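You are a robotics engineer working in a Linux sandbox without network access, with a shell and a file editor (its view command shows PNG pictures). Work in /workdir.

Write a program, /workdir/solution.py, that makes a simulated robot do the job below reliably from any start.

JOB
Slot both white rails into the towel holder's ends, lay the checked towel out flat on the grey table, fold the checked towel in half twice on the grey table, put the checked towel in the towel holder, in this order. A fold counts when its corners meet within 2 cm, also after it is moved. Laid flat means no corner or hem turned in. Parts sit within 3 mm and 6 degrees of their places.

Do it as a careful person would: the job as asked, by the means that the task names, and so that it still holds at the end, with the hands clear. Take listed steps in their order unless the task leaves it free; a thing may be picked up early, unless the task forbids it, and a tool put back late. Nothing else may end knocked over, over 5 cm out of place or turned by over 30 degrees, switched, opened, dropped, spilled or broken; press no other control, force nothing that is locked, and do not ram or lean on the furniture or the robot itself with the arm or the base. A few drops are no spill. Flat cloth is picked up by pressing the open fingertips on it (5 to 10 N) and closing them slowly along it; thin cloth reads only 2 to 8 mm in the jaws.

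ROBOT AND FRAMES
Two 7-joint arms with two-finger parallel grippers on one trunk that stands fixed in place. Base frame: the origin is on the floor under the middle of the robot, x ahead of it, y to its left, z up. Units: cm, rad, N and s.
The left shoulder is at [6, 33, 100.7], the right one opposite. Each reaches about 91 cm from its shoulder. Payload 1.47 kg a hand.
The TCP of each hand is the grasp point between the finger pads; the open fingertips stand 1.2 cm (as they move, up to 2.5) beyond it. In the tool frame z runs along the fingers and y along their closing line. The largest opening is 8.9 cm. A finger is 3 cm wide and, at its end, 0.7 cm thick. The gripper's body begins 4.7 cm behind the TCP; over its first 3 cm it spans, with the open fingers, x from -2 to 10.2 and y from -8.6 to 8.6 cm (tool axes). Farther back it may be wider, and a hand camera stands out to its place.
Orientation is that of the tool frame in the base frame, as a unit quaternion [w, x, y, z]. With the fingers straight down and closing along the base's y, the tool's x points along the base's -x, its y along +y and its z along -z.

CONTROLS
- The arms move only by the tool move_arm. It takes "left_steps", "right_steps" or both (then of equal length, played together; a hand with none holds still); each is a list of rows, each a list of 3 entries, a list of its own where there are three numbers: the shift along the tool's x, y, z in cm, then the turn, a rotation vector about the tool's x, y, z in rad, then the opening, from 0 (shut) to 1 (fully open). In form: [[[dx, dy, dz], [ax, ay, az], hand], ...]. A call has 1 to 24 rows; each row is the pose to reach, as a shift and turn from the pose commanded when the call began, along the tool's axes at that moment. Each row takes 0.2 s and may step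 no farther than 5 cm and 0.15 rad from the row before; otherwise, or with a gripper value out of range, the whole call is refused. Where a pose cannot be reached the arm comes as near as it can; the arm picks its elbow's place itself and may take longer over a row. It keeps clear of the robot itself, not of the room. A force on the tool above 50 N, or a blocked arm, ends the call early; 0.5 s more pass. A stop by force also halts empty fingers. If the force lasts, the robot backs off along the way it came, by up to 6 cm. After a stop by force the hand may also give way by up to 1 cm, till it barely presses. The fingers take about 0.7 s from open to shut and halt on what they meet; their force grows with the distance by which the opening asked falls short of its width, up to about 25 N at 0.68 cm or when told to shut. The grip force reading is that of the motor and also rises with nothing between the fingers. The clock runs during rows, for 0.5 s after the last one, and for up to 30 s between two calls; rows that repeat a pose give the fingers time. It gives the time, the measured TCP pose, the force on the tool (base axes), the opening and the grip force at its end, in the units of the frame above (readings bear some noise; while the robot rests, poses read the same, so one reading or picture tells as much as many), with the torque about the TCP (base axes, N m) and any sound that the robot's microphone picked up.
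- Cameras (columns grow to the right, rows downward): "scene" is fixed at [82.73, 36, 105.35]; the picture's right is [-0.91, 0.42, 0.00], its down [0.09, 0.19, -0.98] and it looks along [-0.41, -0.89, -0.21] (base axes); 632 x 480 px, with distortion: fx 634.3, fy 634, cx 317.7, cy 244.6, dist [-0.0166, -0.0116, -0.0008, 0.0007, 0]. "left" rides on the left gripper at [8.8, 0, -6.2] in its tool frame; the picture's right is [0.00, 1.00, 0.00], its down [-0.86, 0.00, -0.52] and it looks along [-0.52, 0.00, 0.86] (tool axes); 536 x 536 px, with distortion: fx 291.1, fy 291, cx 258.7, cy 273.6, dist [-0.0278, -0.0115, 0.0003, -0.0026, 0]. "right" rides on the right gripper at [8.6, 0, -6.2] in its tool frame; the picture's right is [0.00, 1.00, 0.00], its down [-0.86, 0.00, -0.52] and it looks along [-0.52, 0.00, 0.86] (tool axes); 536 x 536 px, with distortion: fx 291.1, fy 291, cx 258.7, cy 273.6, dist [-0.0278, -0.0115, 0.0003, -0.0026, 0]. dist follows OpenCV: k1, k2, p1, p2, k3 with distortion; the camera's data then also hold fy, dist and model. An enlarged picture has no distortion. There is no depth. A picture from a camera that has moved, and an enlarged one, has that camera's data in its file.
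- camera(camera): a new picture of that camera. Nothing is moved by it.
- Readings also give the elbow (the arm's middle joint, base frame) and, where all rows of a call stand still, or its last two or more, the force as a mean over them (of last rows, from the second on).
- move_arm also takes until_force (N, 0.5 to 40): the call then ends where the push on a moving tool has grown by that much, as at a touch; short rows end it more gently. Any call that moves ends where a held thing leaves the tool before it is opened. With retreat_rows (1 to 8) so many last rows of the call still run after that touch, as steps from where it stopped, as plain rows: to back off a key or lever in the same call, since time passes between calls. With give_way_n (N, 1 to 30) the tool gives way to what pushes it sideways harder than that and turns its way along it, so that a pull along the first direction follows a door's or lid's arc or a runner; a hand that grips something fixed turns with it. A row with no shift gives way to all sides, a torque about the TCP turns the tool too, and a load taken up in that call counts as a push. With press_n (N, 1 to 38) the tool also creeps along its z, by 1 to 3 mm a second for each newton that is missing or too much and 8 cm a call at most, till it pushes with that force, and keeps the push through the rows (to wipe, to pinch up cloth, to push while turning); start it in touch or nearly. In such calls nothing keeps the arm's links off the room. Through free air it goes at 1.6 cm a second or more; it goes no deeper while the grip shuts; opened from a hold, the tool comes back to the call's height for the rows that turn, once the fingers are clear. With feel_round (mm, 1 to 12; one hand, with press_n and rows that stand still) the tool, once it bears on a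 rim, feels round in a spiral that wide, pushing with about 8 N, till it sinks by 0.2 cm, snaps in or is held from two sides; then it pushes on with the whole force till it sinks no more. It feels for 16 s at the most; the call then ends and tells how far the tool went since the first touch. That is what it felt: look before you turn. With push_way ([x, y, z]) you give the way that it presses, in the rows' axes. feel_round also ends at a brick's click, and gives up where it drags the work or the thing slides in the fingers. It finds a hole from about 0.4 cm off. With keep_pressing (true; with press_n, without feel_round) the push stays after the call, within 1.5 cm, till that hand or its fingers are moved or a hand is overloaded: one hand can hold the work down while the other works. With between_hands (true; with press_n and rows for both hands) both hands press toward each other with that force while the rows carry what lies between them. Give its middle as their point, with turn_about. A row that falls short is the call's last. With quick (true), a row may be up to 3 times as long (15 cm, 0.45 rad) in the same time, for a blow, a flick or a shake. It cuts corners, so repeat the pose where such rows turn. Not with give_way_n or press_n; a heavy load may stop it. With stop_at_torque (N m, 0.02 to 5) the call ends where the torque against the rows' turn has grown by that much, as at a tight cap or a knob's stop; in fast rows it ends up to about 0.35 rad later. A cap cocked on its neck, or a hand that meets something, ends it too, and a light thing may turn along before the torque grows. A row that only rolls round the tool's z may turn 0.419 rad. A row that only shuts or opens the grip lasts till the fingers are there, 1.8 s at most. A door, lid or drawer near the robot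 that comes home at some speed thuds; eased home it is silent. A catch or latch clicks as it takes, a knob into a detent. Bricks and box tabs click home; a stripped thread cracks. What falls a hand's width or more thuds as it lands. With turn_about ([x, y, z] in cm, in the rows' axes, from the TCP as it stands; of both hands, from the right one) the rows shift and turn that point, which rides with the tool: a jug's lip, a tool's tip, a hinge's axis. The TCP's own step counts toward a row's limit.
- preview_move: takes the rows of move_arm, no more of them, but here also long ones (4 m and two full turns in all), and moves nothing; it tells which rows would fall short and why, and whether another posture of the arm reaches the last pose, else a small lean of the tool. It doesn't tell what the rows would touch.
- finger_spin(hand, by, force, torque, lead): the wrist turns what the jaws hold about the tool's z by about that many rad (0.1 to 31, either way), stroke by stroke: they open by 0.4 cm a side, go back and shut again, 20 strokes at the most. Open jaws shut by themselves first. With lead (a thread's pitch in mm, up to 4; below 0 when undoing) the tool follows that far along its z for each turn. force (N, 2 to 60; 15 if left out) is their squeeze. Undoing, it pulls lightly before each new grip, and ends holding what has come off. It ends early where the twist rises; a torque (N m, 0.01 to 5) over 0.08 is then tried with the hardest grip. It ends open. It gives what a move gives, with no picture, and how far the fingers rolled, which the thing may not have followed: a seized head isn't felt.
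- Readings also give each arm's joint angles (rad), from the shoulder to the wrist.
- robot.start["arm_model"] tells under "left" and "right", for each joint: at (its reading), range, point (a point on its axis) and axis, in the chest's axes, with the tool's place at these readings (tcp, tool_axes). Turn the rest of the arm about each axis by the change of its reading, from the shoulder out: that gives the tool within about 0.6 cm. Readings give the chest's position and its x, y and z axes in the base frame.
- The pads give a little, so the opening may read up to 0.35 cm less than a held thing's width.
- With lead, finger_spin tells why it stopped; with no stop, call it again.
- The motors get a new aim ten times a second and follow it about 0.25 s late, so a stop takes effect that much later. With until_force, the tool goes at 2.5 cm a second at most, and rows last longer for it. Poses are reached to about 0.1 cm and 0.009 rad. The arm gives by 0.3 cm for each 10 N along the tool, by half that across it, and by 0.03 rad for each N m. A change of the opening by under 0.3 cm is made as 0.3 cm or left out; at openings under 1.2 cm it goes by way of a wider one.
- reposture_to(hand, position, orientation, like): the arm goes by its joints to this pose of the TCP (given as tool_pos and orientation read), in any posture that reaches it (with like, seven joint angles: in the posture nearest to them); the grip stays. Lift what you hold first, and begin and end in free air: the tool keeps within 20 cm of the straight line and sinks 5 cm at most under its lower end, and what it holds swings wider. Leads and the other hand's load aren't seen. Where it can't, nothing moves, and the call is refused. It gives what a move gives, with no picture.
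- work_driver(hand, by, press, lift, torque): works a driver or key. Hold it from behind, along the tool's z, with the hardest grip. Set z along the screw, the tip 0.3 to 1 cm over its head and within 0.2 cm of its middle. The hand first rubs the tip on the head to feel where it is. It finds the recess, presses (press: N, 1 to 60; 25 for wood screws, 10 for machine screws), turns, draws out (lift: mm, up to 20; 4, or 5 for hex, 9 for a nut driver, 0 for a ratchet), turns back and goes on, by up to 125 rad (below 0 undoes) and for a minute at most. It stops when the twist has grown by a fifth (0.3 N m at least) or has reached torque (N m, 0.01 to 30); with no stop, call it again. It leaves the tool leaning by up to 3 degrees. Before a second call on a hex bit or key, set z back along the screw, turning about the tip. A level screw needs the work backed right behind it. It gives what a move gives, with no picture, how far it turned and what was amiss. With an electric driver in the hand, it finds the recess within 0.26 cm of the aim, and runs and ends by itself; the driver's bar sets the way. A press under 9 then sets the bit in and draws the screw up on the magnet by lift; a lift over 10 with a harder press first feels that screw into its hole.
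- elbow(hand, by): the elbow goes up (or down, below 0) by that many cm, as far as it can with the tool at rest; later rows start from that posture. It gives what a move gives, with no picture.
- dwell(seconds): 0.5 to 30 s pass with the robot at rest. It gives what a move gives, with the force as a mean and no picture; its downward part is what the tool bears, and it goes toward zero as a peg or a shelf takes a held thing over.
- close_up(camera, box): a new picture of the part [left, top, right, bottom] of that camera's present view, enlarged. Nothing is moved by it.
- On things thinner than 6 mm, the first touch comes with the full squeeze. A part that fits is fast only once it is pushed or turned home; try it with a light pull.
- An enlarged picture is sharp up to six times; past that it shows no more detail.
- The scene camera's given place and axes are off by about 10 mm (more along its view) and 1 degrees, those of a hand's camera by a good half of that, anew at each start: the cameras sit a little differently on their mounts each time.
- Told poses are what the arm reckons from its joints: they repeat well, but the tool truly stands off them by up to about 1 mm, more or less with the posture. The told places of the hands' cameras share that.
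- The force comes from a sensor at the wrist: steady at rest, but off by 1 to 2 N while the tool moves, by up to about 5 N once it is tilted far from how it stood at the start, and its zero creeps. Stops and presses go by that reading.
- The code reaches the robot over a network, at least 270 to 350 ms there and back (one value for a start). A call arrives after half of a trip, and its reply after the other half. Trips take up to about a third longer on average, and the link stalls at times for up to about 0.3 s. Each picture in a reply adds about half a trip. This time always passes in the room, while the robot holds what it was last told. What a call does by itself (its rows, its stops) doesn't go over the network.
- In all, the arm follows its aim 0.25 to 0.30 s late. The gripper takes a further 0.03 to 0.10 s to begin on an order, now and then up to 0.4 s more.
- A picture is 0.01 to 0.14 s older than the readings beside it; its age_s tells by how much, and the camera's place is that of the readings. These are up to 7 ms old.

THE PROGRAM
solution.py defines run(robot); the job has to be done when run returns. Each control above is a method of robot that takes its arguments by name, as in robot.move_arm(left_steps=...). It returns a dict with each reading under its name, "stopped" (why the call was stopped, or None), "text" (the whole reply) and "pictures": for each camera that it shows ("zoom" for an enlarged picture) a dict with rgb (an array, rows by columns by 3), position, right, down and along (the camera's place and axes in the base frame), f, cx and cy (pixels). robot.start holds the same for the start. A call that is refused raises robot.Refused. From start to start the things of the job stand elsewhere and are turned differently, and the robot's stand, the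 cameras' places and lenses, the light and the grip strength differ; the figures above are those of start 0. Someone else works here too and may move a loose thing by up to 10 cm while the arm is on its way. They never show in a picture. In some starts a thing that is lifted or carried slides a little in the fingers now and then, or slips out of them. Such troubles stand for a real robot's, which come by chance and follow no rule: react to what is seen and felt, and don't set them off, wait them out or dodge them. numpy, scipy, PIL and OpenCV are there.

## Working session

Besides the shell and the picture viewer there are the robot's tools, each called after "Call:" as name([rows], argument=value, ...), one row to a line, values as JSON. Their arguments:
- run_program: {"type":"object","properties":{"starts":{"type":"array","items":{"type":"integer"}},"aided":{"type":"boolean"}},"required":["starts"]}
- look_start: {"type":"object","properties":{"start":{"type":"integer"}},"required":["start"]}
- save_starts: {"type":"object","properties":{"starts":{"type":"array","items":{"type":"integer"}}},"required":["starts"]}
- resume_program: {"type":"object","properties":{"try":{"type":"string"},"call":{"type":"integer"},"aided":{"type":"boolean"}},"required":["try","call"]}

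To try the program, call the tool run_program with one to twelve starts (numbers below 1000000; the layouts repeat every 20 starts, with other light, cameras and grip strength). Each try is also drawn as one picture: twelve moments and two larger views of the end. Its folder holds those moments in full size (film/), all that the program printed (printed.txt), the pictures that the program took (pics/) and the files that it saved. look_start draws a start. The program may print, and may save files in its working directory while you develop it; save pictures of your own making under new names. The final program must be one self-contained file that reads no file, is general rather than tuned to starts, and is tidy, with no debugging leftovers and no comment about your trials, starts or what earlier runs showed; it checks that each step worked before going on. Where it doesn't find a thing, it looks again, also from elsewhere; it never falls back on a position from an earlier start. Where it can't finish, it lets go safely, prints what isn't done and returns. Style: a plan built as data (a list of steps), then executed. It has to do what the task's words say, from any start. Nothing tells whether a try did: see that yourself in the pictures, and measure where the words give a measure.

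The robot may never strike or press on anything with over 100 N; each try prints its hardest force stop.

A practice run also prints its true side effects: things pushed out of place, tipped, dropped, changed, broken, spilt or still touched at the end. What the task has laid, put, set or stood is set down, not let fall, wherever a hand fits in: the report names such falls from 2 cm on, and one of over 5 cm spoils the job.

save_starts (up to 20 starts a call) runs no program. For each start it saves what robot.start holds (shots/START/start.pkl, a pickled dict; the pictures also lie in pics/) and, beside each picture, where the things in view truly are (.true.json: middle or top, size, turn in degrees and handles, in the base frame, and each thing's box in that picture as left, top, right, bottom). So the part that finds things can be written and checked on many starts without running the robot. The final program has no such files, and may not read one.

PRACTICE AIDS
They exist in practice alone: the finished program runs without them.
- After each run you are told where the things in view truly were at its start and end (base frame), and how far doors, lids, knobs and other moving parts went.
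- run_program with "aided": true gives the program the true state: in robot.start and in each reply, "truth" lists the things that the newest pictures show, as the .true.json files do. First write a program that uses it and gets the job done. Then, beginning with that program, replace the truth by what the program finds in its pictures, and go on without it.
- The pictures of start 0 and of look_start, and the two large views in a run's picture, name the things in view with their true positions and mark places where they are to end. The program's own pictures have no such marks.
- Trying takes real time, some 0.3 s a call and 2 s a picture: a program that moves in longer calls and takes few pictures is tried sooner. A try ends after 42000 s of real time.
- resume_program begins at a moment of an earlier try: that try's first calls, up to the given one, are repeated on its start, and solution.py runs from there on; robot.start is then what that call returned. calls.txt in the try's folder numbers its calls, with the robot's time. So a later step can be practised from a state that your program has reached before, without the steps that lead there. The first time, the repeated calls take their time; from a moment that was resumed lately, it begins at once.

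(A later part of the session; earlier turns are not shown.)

```bash
cd /workdir; wc -l src/*; cat src/70_folds.py
```

```text
    76 src/00_head.py
   249 src/10_arms.py
   146 src/20_view.py
   288 src/30_holder.py
   302 src/40_rails.py
   247 src/50_cloth.py
   441 src/60_towel.py
   157 src/70_folds.py
   161 src/80_stow.py
    92 src/90_plan.py
  2159 total
# ---------------------------------------------------------------- folding the towel

CREASE_GAP, CREASE_INSET = 4.8, 1.8
RIDGE_LIFT = 4.0
TWO_LAYERS_PINCHED, TWO_LAYERS_HUNG = 0.47, 0.33
BRUSH, LOW_LEAN, RETREAT = 11.0, 0.75, 2.8


@dataclass
class Fold:
    """How a fold is made: the hands pinch the crease at both ends, lift it and lay it down toward the robot.

    turn is the hands' yaw against the way ahead, and landing tells what the place needs where the towel is laid.
    lean is how far the hands lie back as the towel first touches: the less it bends there, the less its layers shift.
    A double towel is laid down in one quick stroke, which gives its layers no time to shift.
    """
    double: bool
    turn: float
    lean: float
    landing: Needs


FIRST_FOLD = Fold(False, PI / 2, 0.6, Needs(
    (0.5, 1.1),
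    (("anything", 3.5, (12, 15, 17, 17)), ("low things", 2, (18, 0, 18, 17)), ("tall things", 2, (22, 20, 25, 17))),
    ((SHOULDER["left"], (10, 0), 40, 67), (SHOULDER["right"], (-10, 0), 34, 67), (SHOULDER["right"], (-19, 15), 28, 99),
     (SHOULDER["right"], (-11, -15), 34, 99),
     (np.zeros(2), (-19, 15), 28, 99), (SHOULDER["left"], (23, 15), 40, 78), (SHOULDER["right"], (23, -15), 40, 78))))
SECOND_FOLD = Fold(True, 3 * PI / 2, 1.4, Needs(
    (-0.35, 0.1),
    (("anything", 5, (9, 15, 14, 12)), ("low things", 2, (20, 0, 13, 13)), ("tall things", 2, (22, 9, 13, 21))),
    ((SHOULDER["left"], (20, 10), 40, 77), (SHOULDER["right"], (20, -10), 40, 77), (SHOULDER["left"], (-8, 10), 50, 99),
     (SHOULDER["right"], (-8, -10), 45, 99), (np.zeros(2), (-8, 0), 46, 99))))

Outline = collections.namedtuple("Outline", "ground distance length width stray taper")
HALF = Outline(TABLE_Z + 0.4, 36, 34.8, 24.6, 1.6, 1.5)
QUARTER = Outline(TABLE_Z + 0.8, 30, 24.6, 17.7, 1.0, 1.0)
STOWED = Outline(FLOOR_Z + 0.8, 30, 26.0, 18.5, 1.3, 1.5)


class Folder(TowelHands):
    """Folds the flat towel. packet is where it lies after a fold, facing along the crease to the left."""

    def __init__(self, arms, spreader):
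        super().__init__(arms)
        self.spreader = spreader
        self.packet = self.crease = self.half = self.flap = None

    def find_crease(self, fold):
        """Finds the line that halves the towel's long sides; gives where the hands are to pinch it, along those sides."""
        corners = self.spreader.cloth.quadrangle()[0]
        ends, sides = (corners[[0, 2]] + corners[[1, 3]]) / 2, corners[[0, 3]] - corners[[1, 2]]
        self.crease = Spot(ends.mean(0), nearest_turn(angle_of(ends[1] - ends[0]) - PI / 2, 0))
        self.half = np.linalg.norm(ends[1] - ends[0]) / 2 - CREASE_INSET
        self.flap = np.linalg.norm(sides, axis=1).mean() / 2
        self.turns = dict.fromkeys(HANDS, fold.turn + nearest_turn(angle_of(sides.sum(0)) - self.crease.angle, 0))
        log("crease", self.crease.centre, math.degrees(self.crease.angle), "skew", 1000 * (self.turns["left"] - fold.turn))
        self.arms.go(self.pair(self.crease, self.half + 4, 21, gap=CREASE_GAP))
        return {hand: (self.crease.at(0, SIDE[hand] * self.half), self.crease.angle + self.turns[hand]) for hand in HANDS}

    def pinch_single(self):
        self.pinch(self.find_crease(FIRST_FOLD), CREASE_GAP)
        truth('scene')

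    def pinch_double(self):
        """Raises a ridge in both layers from the edge where they are joined, and then pinches it at the hems.

        If the lower layer is not caught, the ridge is laid flat again.
        """
        places = self.find_crease(SECOND_FOLD)
        point, yaw = places["right"]
        self.pinch({"right": places["right"]}, CREASE_GAP)
        span = 2 * self.half - 3
        lifted = self.crease.at(0, span - math.sqrt(span**2 - RIDGE_LIFT**2) - self.half)
        self.move({"right": fingertips_at("right", at_height(lifted, TABLE_Z + 0.3 + RIDGE_LIFT), yaw, 0.0)}, step=1.4)
        if self.arms.width("right") > TWO_LAYERS_HUNG:
            for wider in (0.0, 0.3, 0.6):
                with contextlib.suppress(Missed):
                    self.pinch({"left": places["left"]}, CREASE_GAP + wider, TWO_LAYERS_PINCHED)
                    truth('scene')
                    return
                truth('scene')
        self.move({"right": fingertips_at("right", at_height(point, TABLE_Z + 0.4), yaw, 0.0)}, step=1.4)
        self.unpinch(["right"], CREASE_GAP)
        raise Missed("the jaws do not catch the lower layer")

    def fold_path(self, fold, landing, lean):
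        """The legs that carry the hanging towel to a landing, brush it down there, jerk it straight and leave it.

        The jerk takes up the slack that friction would leave in the outer layers. Each stage of the last three
        is a way ahead of where the crease is to lie, a height and a lean.
        """
        crease, drop, low = self.crease, self.flap - 1.2, min(lean, LOW_LEAN)
        end = landing.moved(-drop / 2)
        start = end.moved(drop + BRUSH + 3)
        carry = [self.pair(Spot(crease.centre + share * (start.centre - crease.centre), crease.angle + share * (start.angle - crease.angle)),
                           self.half, drop + 4) for share in np.linspace(0, 1, 5)] + [self.pair(start, self.half, drop + 4, lean)]
        brush = [(drop + BRUSH + 2, drop + 1.2, lean)]
        jerk = [(3.5, 2, low), (1.5, 1.2, low), (0.5, 1, low), (0, 0.8, low)]
        if fold.double:
            jerk[:0] = [(drop + 2, drop - 5, lean), (9.5, 4, (lean + low) / 2), (7.5, 1.5, low), (7.5, 1.5, low),
                        (10, 2.3, low), (13, 3, low), (13, 3, low)]
        else:
            brush += [(drop + 2, drop - 3.5, lean), (9, 3.5, (lean + low) / 2), (7.5, 1.5, low), (13, 3, low)]
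        leave = [(-RETREAT * math.sin(low), 0.35 + RETREAT * math.cos(low), low), (4, 19, low)]
        return carry, *([self.pair(end.moved(ahead), self.half, height, leant, gap) for ahead, height, leant in part]
                        for part, gap in ((brush, 0.0), (jerk, 0.0), (leave, 1.5)))

    def choose_landing(self, fold):
        """The best place for the folded towel that the arms can follow it to, and the lean that they manage there."""
        landings = list(self.spreader.table.spots(*fold.landing))
        for k, less in sorted(itertools.product(range(len(landings)), range(4)), key=lambda way: way[0] + 5 * way[1]):
            way = landings[k], fold.lean * (1 - 0.15 * less)
            if self.arms.can_go(*itertools.chain(*self.fold_path(fold, *way))):
                return way
        return landings[0], 0.3

    def fold(self, fold):
        """Lifts the pinched crease and lays the towel down."""
        landing, lean = self.choose_landing(fold)
        log("landing", landing.centre, math.degrees(landing.angle), lean)
        carry, brush, jerk, leave = self.fold_path(fold, landing, lean)
        self.move(carry[0], step=2.5)
        truth('scene')
        if fold.double and min(self.arms.width(hand) for hand in HANDS) < TWO_LAYERS_HUNG:
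            raise Slipped("the lower layer has left the jaws")
        self.move(*carry[1:], step=2, rest=3)
        self.move(*brush, step=2)
        log("hover", [self.arms.readings[hand + "_joint angles"] for hand in HANDS])
        truth('scene')
        self.arms.step_through(jerk, quick=True)
        log("laid", [self.arms.readings[hand + "_joint angles"] for hand in HANDS])
        truth('scene')
        self.spreader.where, self.packet = landing.centre, Spot(landing.centre, landing.angle + PI / 2)
        self.arms.holding.clear()
        self.arms.go({hand: self.arms.shifted(hand, 0, 1.5) for hand in HANDS})
        with contextlib.suppress(OutOfReach):
            self.arms.go(leave[0], step=1)
            self.arms.go(leave[1])
        log("left", [self.arms.readings[hand + "_joint angles"] for hand in HANDS])
        self.arms.park()

    def check(self, outline):
        """Sees that the folded towel has no more than the outline that it has when its corners meet."""
        cloth = self.spreader.observe(outline.distance, outline.ground)
        corners, stray = cloth.quadrangle()
        self.packet = Spot(corners.mean(0), nearest_turn(angle_of((corners[[0, 3]] - corners[[1, 2]]).sum(0)), self.packet.angle))
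        dump("packet", self.packet)
        sides, (length, width) = side_lengths(corners), cloth.chart.box_round(cloth.mask)[2:]
        log("folded", sides, stray, (length, width), corners.ravel())
        truth()
        if stray > outline.stray or length > outline.length or width > outline.width or abs(sides[1] - sides[3]) > outline.taper:
            raise Trouble("the towel's corners do not meet")
        if outline is not STOWED and self.spreader.table.room(corners, "low things").min() < 0:
            raise Trouble("the folded towel does not lie on the bare table")
```

```bash
cd /workdir; cat src/00_head.py src/10_arms.py
```

```text
"""Slot two rails into a towel holder, spread a towel, fold it twice and lay it in the holder.

Lengths are in cm, angles in rad, forces in N; places are in the robot's base frame.
"""
import collections
import contextlib
import itertools
import math
from dataclasses import dataclass, replace
from functools import partial
from typing import Callable

import cv2
import numpy as np
from scipy import ndimage, optimize
from scipy.spatial.transform import Rotation

PI = math.pi
HANDS = ("left", "right")
TABLE_Z = 74.0


class Trouble(Exception):
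    """A step did not go as planned."""


class Slipped(Trouble):
    """A hand has lost what it held."""


class Missed(Trouble):
    """The jaws have shut without what they were to take."""


class OutOfReach(Trouble):
    """An arm has stopped short of its pose."""


def unit(v):
    v = np.asarray(v, float)
    return v / np.linalg.norm(v)


def heading(angle):
    return np.array([math.cos(angle), math.sin(angle)])


def angle_of(v):
    return math.atan2(v[1], v[0])


def left_of(v):
    return np.array([-v[1], v[0]])


def at_height(xy, z):
    xy = np.asarray(xy, float)[..., :2]
    return np.concatenate([xy, np.full(xy.shape[:-1] + (1,), float(z))], axis=-1)


def nearest_turn(angle, near, period=PI):
    """The angle, give or take whole periods, that lies closest to near."""
    return angle + period * round((near - angle) / period)


def excess(value, least, most):
    """How far a value lies outside a range."""
    return abs(value - np.clip(value, least, most))


def rectangle(centre, angle, length, width):
    along = heading(angle)
    signs = np.array([[1, 1], [-1, 1], [-1, -1], [1, -1]]) / 2
    return np.asarray(centre)[:2] + signs[:, :1] * length * along + signs[:, 1:] * width * left_of(along)


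# ---------------------------------------------------------------- arms

SHOULDER = {"left": np.array([6.0, 33.0, 100.7]), "right": np.array([6.0, -33.0, 100.7])}
WRIST_BACK, WRIST_ASIDE, WRIST_RANGE = 24.68, 7.6, 63.8
FULL_GAP, FINGER_WIDTH, FINGER_THICKNESS = 8.89, 3.0, 0.7
ROWS_PER_CALL = 24
ROW_TURN = 0.135


def orientation(yaw, lean=(0.0, 0.0)):
    """Tool axes with the fingers down, turned by yaw and then leant toward the given (x, y).

    At yaw 0 the jaws close along y and the camera is on the robot's side.
    """
    tip = Rotation.from_rotvec([lean[1], -lean[0], 0.0])
    return (tip * Rotation.from_euler("z", yaw)).as_matrix() @ np.diag([-1.0, 1.0, -1.0])


def outward(hand, pos):
    return unit(np.asarray(pos)[:2] - SHOULDER[hand][:2])


def easy_yaw(hand, pos):
    """The yaw in the middle of the wrist's range."""
    return angle_of(outward(hand, pos)) + PI


def closing_yaw(hand, pos, line):
    """The easier of the two yaws that close the jaws along this line."""
    return nearest_turn(angle_of(line) - PI / 2, easy_yaw(hand, pos))


def stretch(hand, pos, axes):
    """How far the wrist is from the shoulder in this pose."""
    span = np.asarray(pos) - WRIST_BACK * axes[:, 2] - SHOULDER[hand]
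    along = span @ axes[:, 2]
    return math.hypot(along, math.sqrt(max(span @ span - along**2, 0.0)) - WRIST_ASIDE)


def lean_to_reach(hand, pos, lean=(0.0, 0.0), way=None, limit=WRIST_RANGE):
    """The given lean, with as little added along way (default: outward) as brings pos into reach."""
    out = outward(hand, pos)
    way = out if way is None else unit(way) * math.copysign(1.0, np.dot(way, out))
    lean = np.asarray(lean, float)
    amounts = np.arange(0.0, 1.8, 0.01)
    spans = []
    for amount in amounts:
        spans.append(stretch(hand, pos, orientation(0.0, lean + amount * way)))
        if spans[-1] <= limit:
            break
    return lean + amounts[int(np.argmin(spans))] * way


def tip_length(gap):
    """How far the fingertips stand beyond the TCP at this opening."""
    return 2.5 - 0.0155 * gap**2


@dataclass
class Aim:
    """Where a hand is to go. A yaw or gap of None stays as it is."""
    pos: np.ndarray
    yaw: float = None
    gap: float = None
    lean: tuple = (0.0, 0.0)

    @classmethod
    def of(cls, pos, axes):
        fingers = axes[:, 2]
        sideways = np.linalg.norm(fingers[:2])
        lean = fingers[:2] * math.atan2(sideways, -fingers[2]) / max(sideways, 1e-9)
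        turn = orientation(0.0, lean).T @ axes
        return cls(pos, -math.atan2(turn[1, 0], turn[0, 0]), None, lean)


def fingertips_at(hand, point, yaw, gap=None, lean=(0.0, 0.0)):
    """The pose that has the fingertips over this point, with their lowest edge at its height.

    Near the table the hand leans for reach across its closing line, so that both fingers stay level.
    """
    pos, length = np.asarray(point, float) + [0, 0, 2.5], tip_length(gap or 0.0)
    half_size = np.array([FINGER_WIDTH / 2, (gap or 0.0) / 2 + FINGER_THICKNESS])
    low = point[2] < TABLE_Z + 10 and abs(heading(yaw) @ outward(hand, pos)) > 0.5
    for _ in range(3):
        full_lean = lean_to_reach(hand, pos, lean, heading(yaw) if low else None)
        axes = orientation(yaw, full_lean)
        pos = point - length * axes[:, 2] + [0, 0, half_size @ abs(axes[2, :2])]
    return Aim(pos, yaw, gap, full_lean)


PARKED = {"left": Aim(np.array([28.0, 38.0, 108.0]), PI, FULL_GAP),
          "right": Aim(np.array([21.0, -66.0, 108.0]), PI, FULL_GAP)}
PLAIN_POSTURE = {"left": [-0.2, 0.0, 0.0, 2.1, 0.0, 1.2, 0.0], "right": [-1.1, -0.2, 0.0, 2.1, 0.0, 1.2, 0.0]}
CLEAR_Z = 98.0


class Arms:
    """Moves the hands along straight legs and keeps their latest readings."""

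    def __init__(self, robot):
        self.robot = robot
        self.readings = dict(robot.start)
        self.gap = {hand: self.width(hand) for hand in HANDS}
        self.holding = set()

    def call(self, control, **arguments):
        try:
            reply = getattr(self.robot, control)(**arguments)
        except self.robot.Refused as refusal:
            raise Trouble(f"{control} was refused: {refusal}") from refusal
        if control != "preview_move":
            self.readings.update(reply)
        return reply

    def pos(self, hand):
        return np.array(self.readings[hand + "_tool_pos"], float)

    def axes(self, hand):
        w, x, y, z = self.readings[hand + "_orientation"]
        return Rotation.from_quat([x, y, z, w]).as_matrix()

    def width(self, hand):
        return self.readings[hand + "_gripper_width"]

    def force(self, hand):
        return np.array(self.readings[hand + "_wrist_force"], float)

    def here(self, hand):
        """The present pose as an Aim."""
        aim = Aim.of(self.pos(hand), self.axes(hand))
        roll = self.readings[hand + "_joint angles"][6] * (1 if hand == "left" else -1)
        return replace(aim, yaw=nearest_turn(aim.yaw, easy_yaw(hand, aim.pos) + roll, 2 * PI), gap=self.gap[hand])

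    def _frames(self, legs, step):
        """Poses, one for each row, that lead through the legs; a leg maps hands to Aims."""
        last = {hand: self.here(hand) for leg in legs for hand in leg}
        frames = []
        for leg in legs:
            goal = dict(last)
            for hand, aim in leg.items():
                pos = np.asarray(aim.pos, float)
                yaw = last[hand].yaw if aim.yaw is None else nearest_turn(aim.yaw, easy_yaw(hand, pos), 2 * PI)
                goal[hand] = Aim(pos, yaw, last[hand].gap if aim.gap is None else aim.gap, lean_to_reach(hand, pos, aim.lean))
            count = max(max(np.linalg.norm(goal[hand].pos - last[hand].pos) / step,
                            math.hypot(goal[hand].yaw - last[hand].yaw,
                                       np.linalg.norm(goal[hand].lean - last[hand].lean)) / ROW_TURN, 1)
                        for hand in goal)
            while True:
                part = [{hand: self._between(hand, last[hand], goal[hand], share) for hand in goal}
                        for share in np.linspace(0, 1, math.ceil(count) + 1)]
                turns = [Rotation.from_matrix(a[hand][1].T @ b[hand][1]).magnitude()
                         for a, b in zip(part, part[1:]) for hand in goal]
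                if max(turns) <= ROW_TURN or count > 150:
                    break
                count *= 1.15
            frames += part[1:]
            last = goal
        return frames

    @staticmethod
    def _between(hand, start, end, share):
        pos = start.pos + share * (end.pos - start.pos)
        lean = lean_to_reach(hand, pos, start.lean + share * (end.lean - start.lean), limit=WRIST_RANGE + 0.7)
        return pos, orientation(start.yaw + share * (end.yaw - start.yaw), lean), end.gap

    def _rows(self, frames):
        rows = {}
        for hand in frames[0]:
            pos, axes = self.pos(hand), self.axes(hand)
            rows[hand + "_steps"] = [
                [(axes.T @ (p - pos)).tolist(), Rotation.from_matrix(axes.T @ r).as_rotvec().tolist(),
                 float(np.clip(gap / FULL_GAP, 0, 1))] for p, r, gap in (frame[hand] for frame in frames)]
        return rows

    def _away(self, frame):
        """How far the hands are from a frame; a radian counts as 5 cm."""
        return max(math.dist(pos, self.pos(hand)) + 5 * Rotation.from_matrix(axes.T @ self.axes(hand)).magnitude()
                   for hand, (pos, axes, _) in frame.items())

    def play(self, frames, **options):
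        """Runs the frames. True if they all ran, False if a touch that was asked for ended them.

        After a row that falls just short, the rest still run.
        """
        while frames:
            part, frames = frames[:ROWS_PER_CALL], frames[ROWS_PER_CALL:]
            reply = self.call("move_arm", **self._rows(part), **options)
            self.gap.update({hand: frame[2] for hand, frame in part[-1].items()})
            stopped, reached = reply["stopped"], min(range(len(part)), key=lambda k: self._away(part[k]))
            if stopped and "left the tool" in stopped:
                if any(f"{hand} hand" in stopped for hand in self.holding):
                    raise Slipped(stopped)
                frames = part[reached:] + frames
            elif stopped and "until_force" in options and "limit" not in stopped:
                return False
            elif stopped:
                raise (OutOfReach if "blocked" in stopped else Trouble)(stopped)
            elif "out of reach" in reply["text"]:
                log("SHORT", reply["t"], reached, len(part), self._away(part[reached]), [line for line in reply["text"].splitlines() if "out of reach" in line], [reply[hand + "_joint angles"] for hand in part[0]])
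                if self._away(part[reached]) > 1.8:
                    raise OutOfReach(next(line for line in reply["text"].splitlines() if "out of reach" in line))
                frames = part[reached + 1:] + frames
        return True

    def go(self, *legs, step=4.5, rest=0, **options):
        """Moves through the legs, at most step a row, then rests for so many rows."""
        frames = self._frames(legs, step)
        return self.play(frames + frames[-1:] * rest, **options)

    def step_through(self, legs, **options):
        """Moves through the legs with one row for each."""
        self.play([{hand: (aim.pos, orientation(aim.yaw, aim.lean), aim.gap) for hand, aim in leg.items()} for leg in legs], **options)

    def can_go(self, *legs):
        frames = self._frames(legs, 4.5)
        keep = np.unique(np.linspace(0, len(frames) - 1, ROWS_PER_CALL).round().astype(int))
        return "every row is in reach" in self.call("preview_move", **self._rows([frames[i] for i in keep]))

    def shifted(self, hand, shift, gap=None):
        """The Aim that moves a hand by a shift without turning it."""
        return Aim(self.pos(hand) + shift, None, gap, self.here(hand).lean)

    def is_parked(self, hand):
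        joints = np.subtract(self.readings[hand + "_joint angles"], PLAIN_POSTURE[hand])
        return math.dist(self.pos(hand), PARKED[hand].pos) < 2 and abs(joints[:6]).max() < 1.0

    def park(self, hands=HANDS):
        """Lifts these hands and takes them aside. An arm that has got twisted goes back to its plain posture."""
        hands = [hand for hand in hands if not self.is_parked(hand)]
        if hands:
            with contextlib.suppress(OutOfReach):
                self.go({hand: self.shifted(hand, [0, 0, max(0.0, CLEAR_Z - self.pos(hand)[2])]) for hand in hands},
                        {hand: PARKED[hand] for hand in hands})
        hands = [hand for hand in hands if not self.is_parked(hand)]
        for hand, out in itertools.product(hands, (10, 0, -10)):
            pos = self.pos(hand)
            if pos[2] < CLEAR_Z - 4:
                with contextlib.suppress(OutOfReach):
                    self.go({hand: Aim(at_height(pos[:2] + out * outward(hand, pos), CLEAR_Z))})
        for hand in hands:
            log("REPOSTURE", hand, self.readings["t"], self.pos(hand), self.readings[hand + "_joint angles"])
            x, y, z, w = Rotation.from_matrix(orientation(PARKED[hand].yaw)).as_quat()
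            self.call("reposture_to", hand=hand, position=PARKED[hand].pos.tolist(), orientation=[w, x, y, z], like=PLAIN_POSTURE[hand])
            log("   ->", self.readings["t"], self.pos(hand), self.readings[hand + "_joint angles"])

    def fingertips(self, hand):
        return self.pos(hand) + tip_length(self.width(hand)) * self.axes(hand)[:, 2]
```

```bash
cd /workdir; cat src/50_cloth.py
```

```text
# ---------------------------------------------------------------- seeing the towel and the free table

TOWEL_LENGTH, TOWEL_WIDTH = 47.2, 33.2
CLOTH_Z = TABLE_Z + 0.2
OUTLINE_STEP = 0.15
TRUE_CORNER = 1.5


def is_yellow(tones):
    return (tones[..., 1] > 0.38) & (tones[..., 1] > 1.9 * tones[..., 0])


def fit_line(points):
    """A point on the line through the points, its direction from the first to the last, and their scatter."""
    middle = points.mean(0)
    _, spread, ways = np.linalg.svd(points - middle, full_matrices=False)
    return middle, ways[0] * math.copysign(1.0, ways[0] @ (points[-1] - points[0])), spread[1] / math.sqrt(len(points))


def crossing(one, other):
    """Where two lines, each a point and a direction, meet."""
    return one[0] + one[1] * ((other[0] - one[0]) @ left_of(other[1])) / (one[1] @ left_of(other[1]) + 1e-9)


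def side_lengths(corners):
    return np.linalg.norm(corners - np.roll(corners, -1, 0), axis=1)


@dataclass
class Corner:
    """A pointed place of the towel's outline; its edges lead anticlockwise and clockwise from the tip.

    The lower the flaw, the more it looks like a true corner that lies flat.
    """
    tip: np.ndarray
    edges: np.ndarray
    flaw: float

    @property
    def inward(self):
        return unit(self.edges.sum(0))


class Cloth:
    """The towel as one picture shows it, taken to lie at height z. Short of x = brink, the ground is the floor."""

    def __init__(self, view, near, brink, z=CLOTH_Z):
        self.chart = chart = Chart(near, 42, 0.14)
        self.tones, seen = chart.draw(view, z)
        self.yellow = is_yellow(self.tones) & seen
        warmth = ndimage.gaussian_filter(self.tones[..., 0] + self.tones[..., 1], 0.7)
        striped = (warmth > 0.13) & (self.tones[..., 0] < 0.18) & chart.grown(self.yellow, 1.2) & seen & (chart.points[..., 0] > brink + 1)
        mask = (striped | self.yellow) & (warmth > cv2.dilate(warmth, chart.disc(0.3)) / 2)
        patches = chart.patches(chart.tidy(mask, 0.55, 0.15), 25)
        if not patches:
            raise Trouble("the towel is not in sight")
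        self.mask = ndimage.binary_fill_holes(patches[0])
        self.area = self.mask.sum() * chart.cell**2
        self.centre = chart.points[self.mask].mean(0)
        self.unseen = chart.grown(~seen, 0.8)
        self.whole = not (self.mask & self.unseen).any()
        self.outline = self._trace()

    def _trace(self):
        """Evenly spaced points round the towel, anticlockwise."""
        contour = max(cv2.findContours(self.mask.astype(np.uint8), cv2.RETR_EXTERNAL, cv2.CHAIN_APPROX_NONE)[0], key=len)
        points = ndimage.gaussian_filter1d(self.chart.place(contour[:, 0]), 1.2, axis=0, mode="wrap")
        if cv2.contourArea(points.astype(np.float32), oriented=True) < 0:
            points = points[::-1]
        run = np.concatenate([[0], np.cumsum(np.linalg.norm(np.diff(points, axis=0), axis=1))])
        return np.stack([np.interp(np.arange(0, run[-1], OUTLINE_STEP), run, column) for column in points.T], axis=1)

    def at(self, layer, points):
        column, row = np.moveaxis(np.clip(self.chart.pixel(points).round().astype(int), 0, self.chart.size - 1), -1, 0)
        return layer[row, column]

    def corners(self):
        """The pointed places of the outline, the most corner-like first."""
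        span = round(2.5 / OUTLINE_STEP)
        before, after = self.outline - np.roll(self.outline, span, 0), np.roll(self.outline, -span, 0) - self.outline
        turns = np.arctan2(before[:, 0] * after[:, 1] - before[:, 1] * after[:, 0], (before * after).sum(1))
        peaks = np.flatnonzero((turns > 0.7) & (turns == ndimage.maximum_filter1d(turns, 2 * span, mode="wrap")))
        return sorted((self._corner(k) for k in peaks if not self.at(self.unseen, self.outline[k])),
                      key=lambda corner: corner.flaw)

    def _corner(self, index):
        """A true corner is square and sharp, and holds one plain, evenly lit check with a stripe on each side."""
        steps = np.arange(round(0.7 / OUTLINE_STEP), round(5.5 / OUTLINE_STEP))
        lines = [fit_line(self.outline.take(index + side * steps, axis=0, mode="wrap")) for side in (1, -1)]
        edges, tip = np.array([line[1] for line in lines]), self.outline[index]
        bluntness = np.linalg.norm(crossing(*lines) - tip)
        if bluntness < 1.2:
            tip = crossing(*lines)
        grid = tip + np.moveaxis(np.meshgrid(*[np.arange(1.2, 6.7, 0.2)] * 2, indexing="ij"), 0, -1) @ edges
        yellow, light = self.at(self.yellow, grid), self.at(self.tones[..., 2], grid)
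        flaws = [abs(edges[0] @ edges[1]) / 0.4, max(line[2] for line in lines) / 0.3, bluntness / 1.5,
                 (1 - yellow[:12, :12].mean()) / 0.2, light[:12, :12].std() / 0.15,
                 yellow[12:, :12].mean(1).min(), yellow[:12, 12:].mean(0).min()]
        return Corner(tip, edges, float(np.linalg.norm(flaws)))

    def tip_toward(self, way):
        """The most corner-like place at the end of the towel that reaches farthest this way."""
        tip = self.outline[np.argmax(self.outline @ way)]
        for corner in self.corners():
            if (tip - corner.tip) @ way < (6 if corner.flaw < TRUE_CORNER else 1.5):
                return corner
        around = self.chart.points[self.mask]
        inward = angle_of(around[np.linalg.norm(around - tip, axis=1) < 6].mean(0) - tip)
        return Corner(tip, np.array([heading(inward - PI / 4), heading(inward + PI / 4)]), 3.0)

    def side_line(self, start, way, length):
        """The line that fits the outline beside a stretch from start along way, and how far the outline covers that."""
        offsets = self.outline - start
        along = offsets @ way
        near = np.flatnonzero((along > 1) & (along < length) & (abs(offsets @ left_of(way)) < 0.7 + 0.12 * along))
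        if len(near) < 10:
            return (start, way, math.inf), 0.0
        return fit_line(self.outline[near[np.argsort(along[near])]]), len(near) * OUTLINE_STEP

    def hem_toward(self, way):
        """The middle of a hem that lies open this way, facing outward, or None. One of its corners may be turned in."""
        for corner, side in itertools.product(self.corners(), (1, -1)):
            along = corner.edges[0 if side > 0 else 1]
            if corner.flaw > TRUE_CORNER or side * left_of(along) @ way > -0.75:
                continue
            (point, along, scatter), covered = self.side_line(corner.tip, along, TOWEL_WIDTH - 6)
            outward = -side * left_of(along)
            start = point + along * ((corner.tip - point) @ along)
            band = self.outline[abs((self.outline - start) @ outward + 4) < 4] - start
            width = (band @ along).max()
            log("hem?", corner.tip, corner.flaw, scatter, covered, width)
            if scatter < 0.75 and covered > TOWEL_WIDTH - 12 and -2.6 < width - TOWEL_WIDTH < 1.5:
                return Spot(start + along * TOWEL_WIDTH / 2, angle_of(outward))
        return None

    def gap_to(self, point):
        return np.linalg.norm(self.outline - point, axis=1).min()

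    def quadrangle(self):
        """The corners of the four-sided figure that fits the outline, anticlockwise from the start of a long side.

        Also gives how far the outline strays from that figure.
        """
        corners = rectangle(*self.chart.box_round(self.mask))
        for _ in range(3):
            lines = []
            for start, end in zip(corners, np.roll(corners, -1, 0)):
                along = (self.outline - start) @ unit(end - start)
                aside = abs((self.outline - start) @ left_of(unit(end - start)))
                near = (along > 1.5) & (along < np.linalg.norm(end - start) - 1.5) & (aside < 4)
                if near.sum() < 10:
                    return corners, math.inf
                lines.append(fit_line(self.outline[near]))
            corners = np.array([crossing(lines[k - 1], lines[k]) for k in range(4)])
        border = np.concatenate([np.linspace(start, end, 40) for start, end in zip(corners, np.roll(corners, -1, 0))])
        gaps = np.linalg.norm(border[:, None] - self.outline, axis=2)
        return corners, max(gaps.min(1).max(), gaps.min(0).max() - 0.3)


@dataclass
class Spot:
    """A place on the table with a direction that counts as ahead."""
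    centre: np.ndarray
    angle: float

    def at(self, ahead, left=0.0):
        return self.centre + ahead * heading(self.angle) + left * left_of(heading(self.angle))

    def moved(self, ahead, left=0.0):
        return Spot(self.at(ahead, left), self.angle)

    def locate(self, point):
        """How far ahead and to the left a point lies."""
        offset = np.asarray(point)[:2] - self.centre
        return offset @ heading(self.angle), offset @ left_of(heading(self.angle))

    def border(self, behind, ahead, right, left):
        corners = [self.at(-behind, -right), self.at(ahead, -right), self.at(ahead, left), self.at(-behind, left)]
        return np.concatenate([np.linspace(corners[k - 1], corners[k], 24) for k in range(4)])


class Table:
    """Where the table top is free, as far as it has been seen."""

    def __init__(self, views, near, holder):
        self.chart = chart = Chart(near, 52, 0.5)
        seen_at_all, taken = np.zeros((2, chart.size, chart.size), bool)
        edges = []
        for view in views:
            tones, seen = chart.draw(view)
            towel = chart.grown(chart.tidy(is_yellow(tones) & seen, 1.0, 0.5), 2.0)
            taken |= seen & ~towel & (np.linalg.norm(tones[..., :2], axis=-1) > 0.17)
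            seen_at_all |= seen
            edges += self._edges(tones, seen & ~towel, near)
        if not edges:
            raise Trouble("the table's edge is not in sight")
        self.edge = max(edges)
        taken = chart.tidy(taken, 1.0, 1.0) | ~seen_at_all
        box = chart.fill(rectangle(holder.centre, holder.angle, *HOLDER_SIZE[:2]))
        brink = chart.points[..., 0] < self.edge
        tall = taken & seen_at_all & ~chart.grown(box, 6) & ~chart.grown(brink, 2)
        self._to = {"anything": self._distances(taken | box | brink), "low things": self._distances(tall | box),
                    "tall things": self._distances(tall)}

    def _edges(self, tones, seen, near):
        """The x of every long, sharp step between the robot and the given place; the last is the table's edge."""
        steps = np.linalg.norm(tones[3:] - tones[:-3], axis=-1)
        steps = ndimage.maximum_filter1d(steps, 3, axis=0)
        usable = seen[3:] & seen[:-3] & (abs(self.chart.points[3:, :, 1] - near[1]) < 22)
        return [x for x, row, use in zip(self.chart.points[:, 0, 0], steps, usable)
                if x < near[0] - 10 and use.sum() > 50 and np.percentile(row[use], 35) > 0.12]

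    def _distances(self, taken):
        return self.chart.cell * (ndimage.distance_transform_edt(~taken) - ndimage.distance_transform_edt(taken))

    def room(self, points, to="anything"):
        """How far the points are from things on the table; "anything" takes in the table's edge."""
        column, row = np.moveaxis(np.clip(self.chart.pixel(points).round().astype(int), 0, self.chart.size - 1), -1, 0)
        return self._to[to][row, column]

    def spots(self, turns, zones, spans):
        """Places for a piece of work, the best first, each well apart from the ones before.

        turns is the range of their direction, against the mean direction of the two arms. Each zone names what
        to keep clear of, by how much, and how far the work extends behind, ahead, to the right and to the left.
        Each span names a point of the robot, a point ahead and to the left of the spot, and a range of distances.
        """
        centres = self.chart.points[::2, ::2].reshape(-1, 2)
        centres = centres[self.room(centres) > 8]
        natural = np.mean([np.arctan2(*(centres - SHOULDER[hand][:2]).T[::-1]) for hand in HANDS], axis=0)
        angles, costs = np.radians(np.arange(-60, 61, 4)), []
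        for angle in angles:
            spot = Spot(np.zeros(2), angle)
            cost = 150 * excess(angle - natural, *turns)**2 + 3 * (angle - natural - np.mean(turns))**2
            for to, wanted, extent in zones:
                cost += 40 * np.maximum(1 - self.room(centres[:, None] + spot.border(*extent), to).min(1) / wanted, 0)**2
            for anchor, point, least, most in spans:
                cost += excess(np.linalg.norm(centres + spot.at(*point) - anchor[:2], axis=1), least, most)**2 / 6
            costs.append(cost)
        costs = np.array(costs)
        for _ in range(12):
            k, j = np.unravel_index(costs.argmin(), costs.shape)
            log("spot", centres[j], math.degrees(angles[k]), float(costs[k, j]), [float(self.room(Spot(centres[j], angles[k]).border(*extent), to).min()) for to, _, extent in zones], np.array([np.linalg.norm(Spot(centres[j], angles[k]).at(*point) - anchor[:2]) for anchor, point, _, _ in spans]).round())
            yield Spot(centres[j], angles[k])
            costs[np.hypot(30 * (angles[:, None] - angles[k]), np.linalg.norm(centres - centres[j], axis=1)) < 4] = np.inf
```

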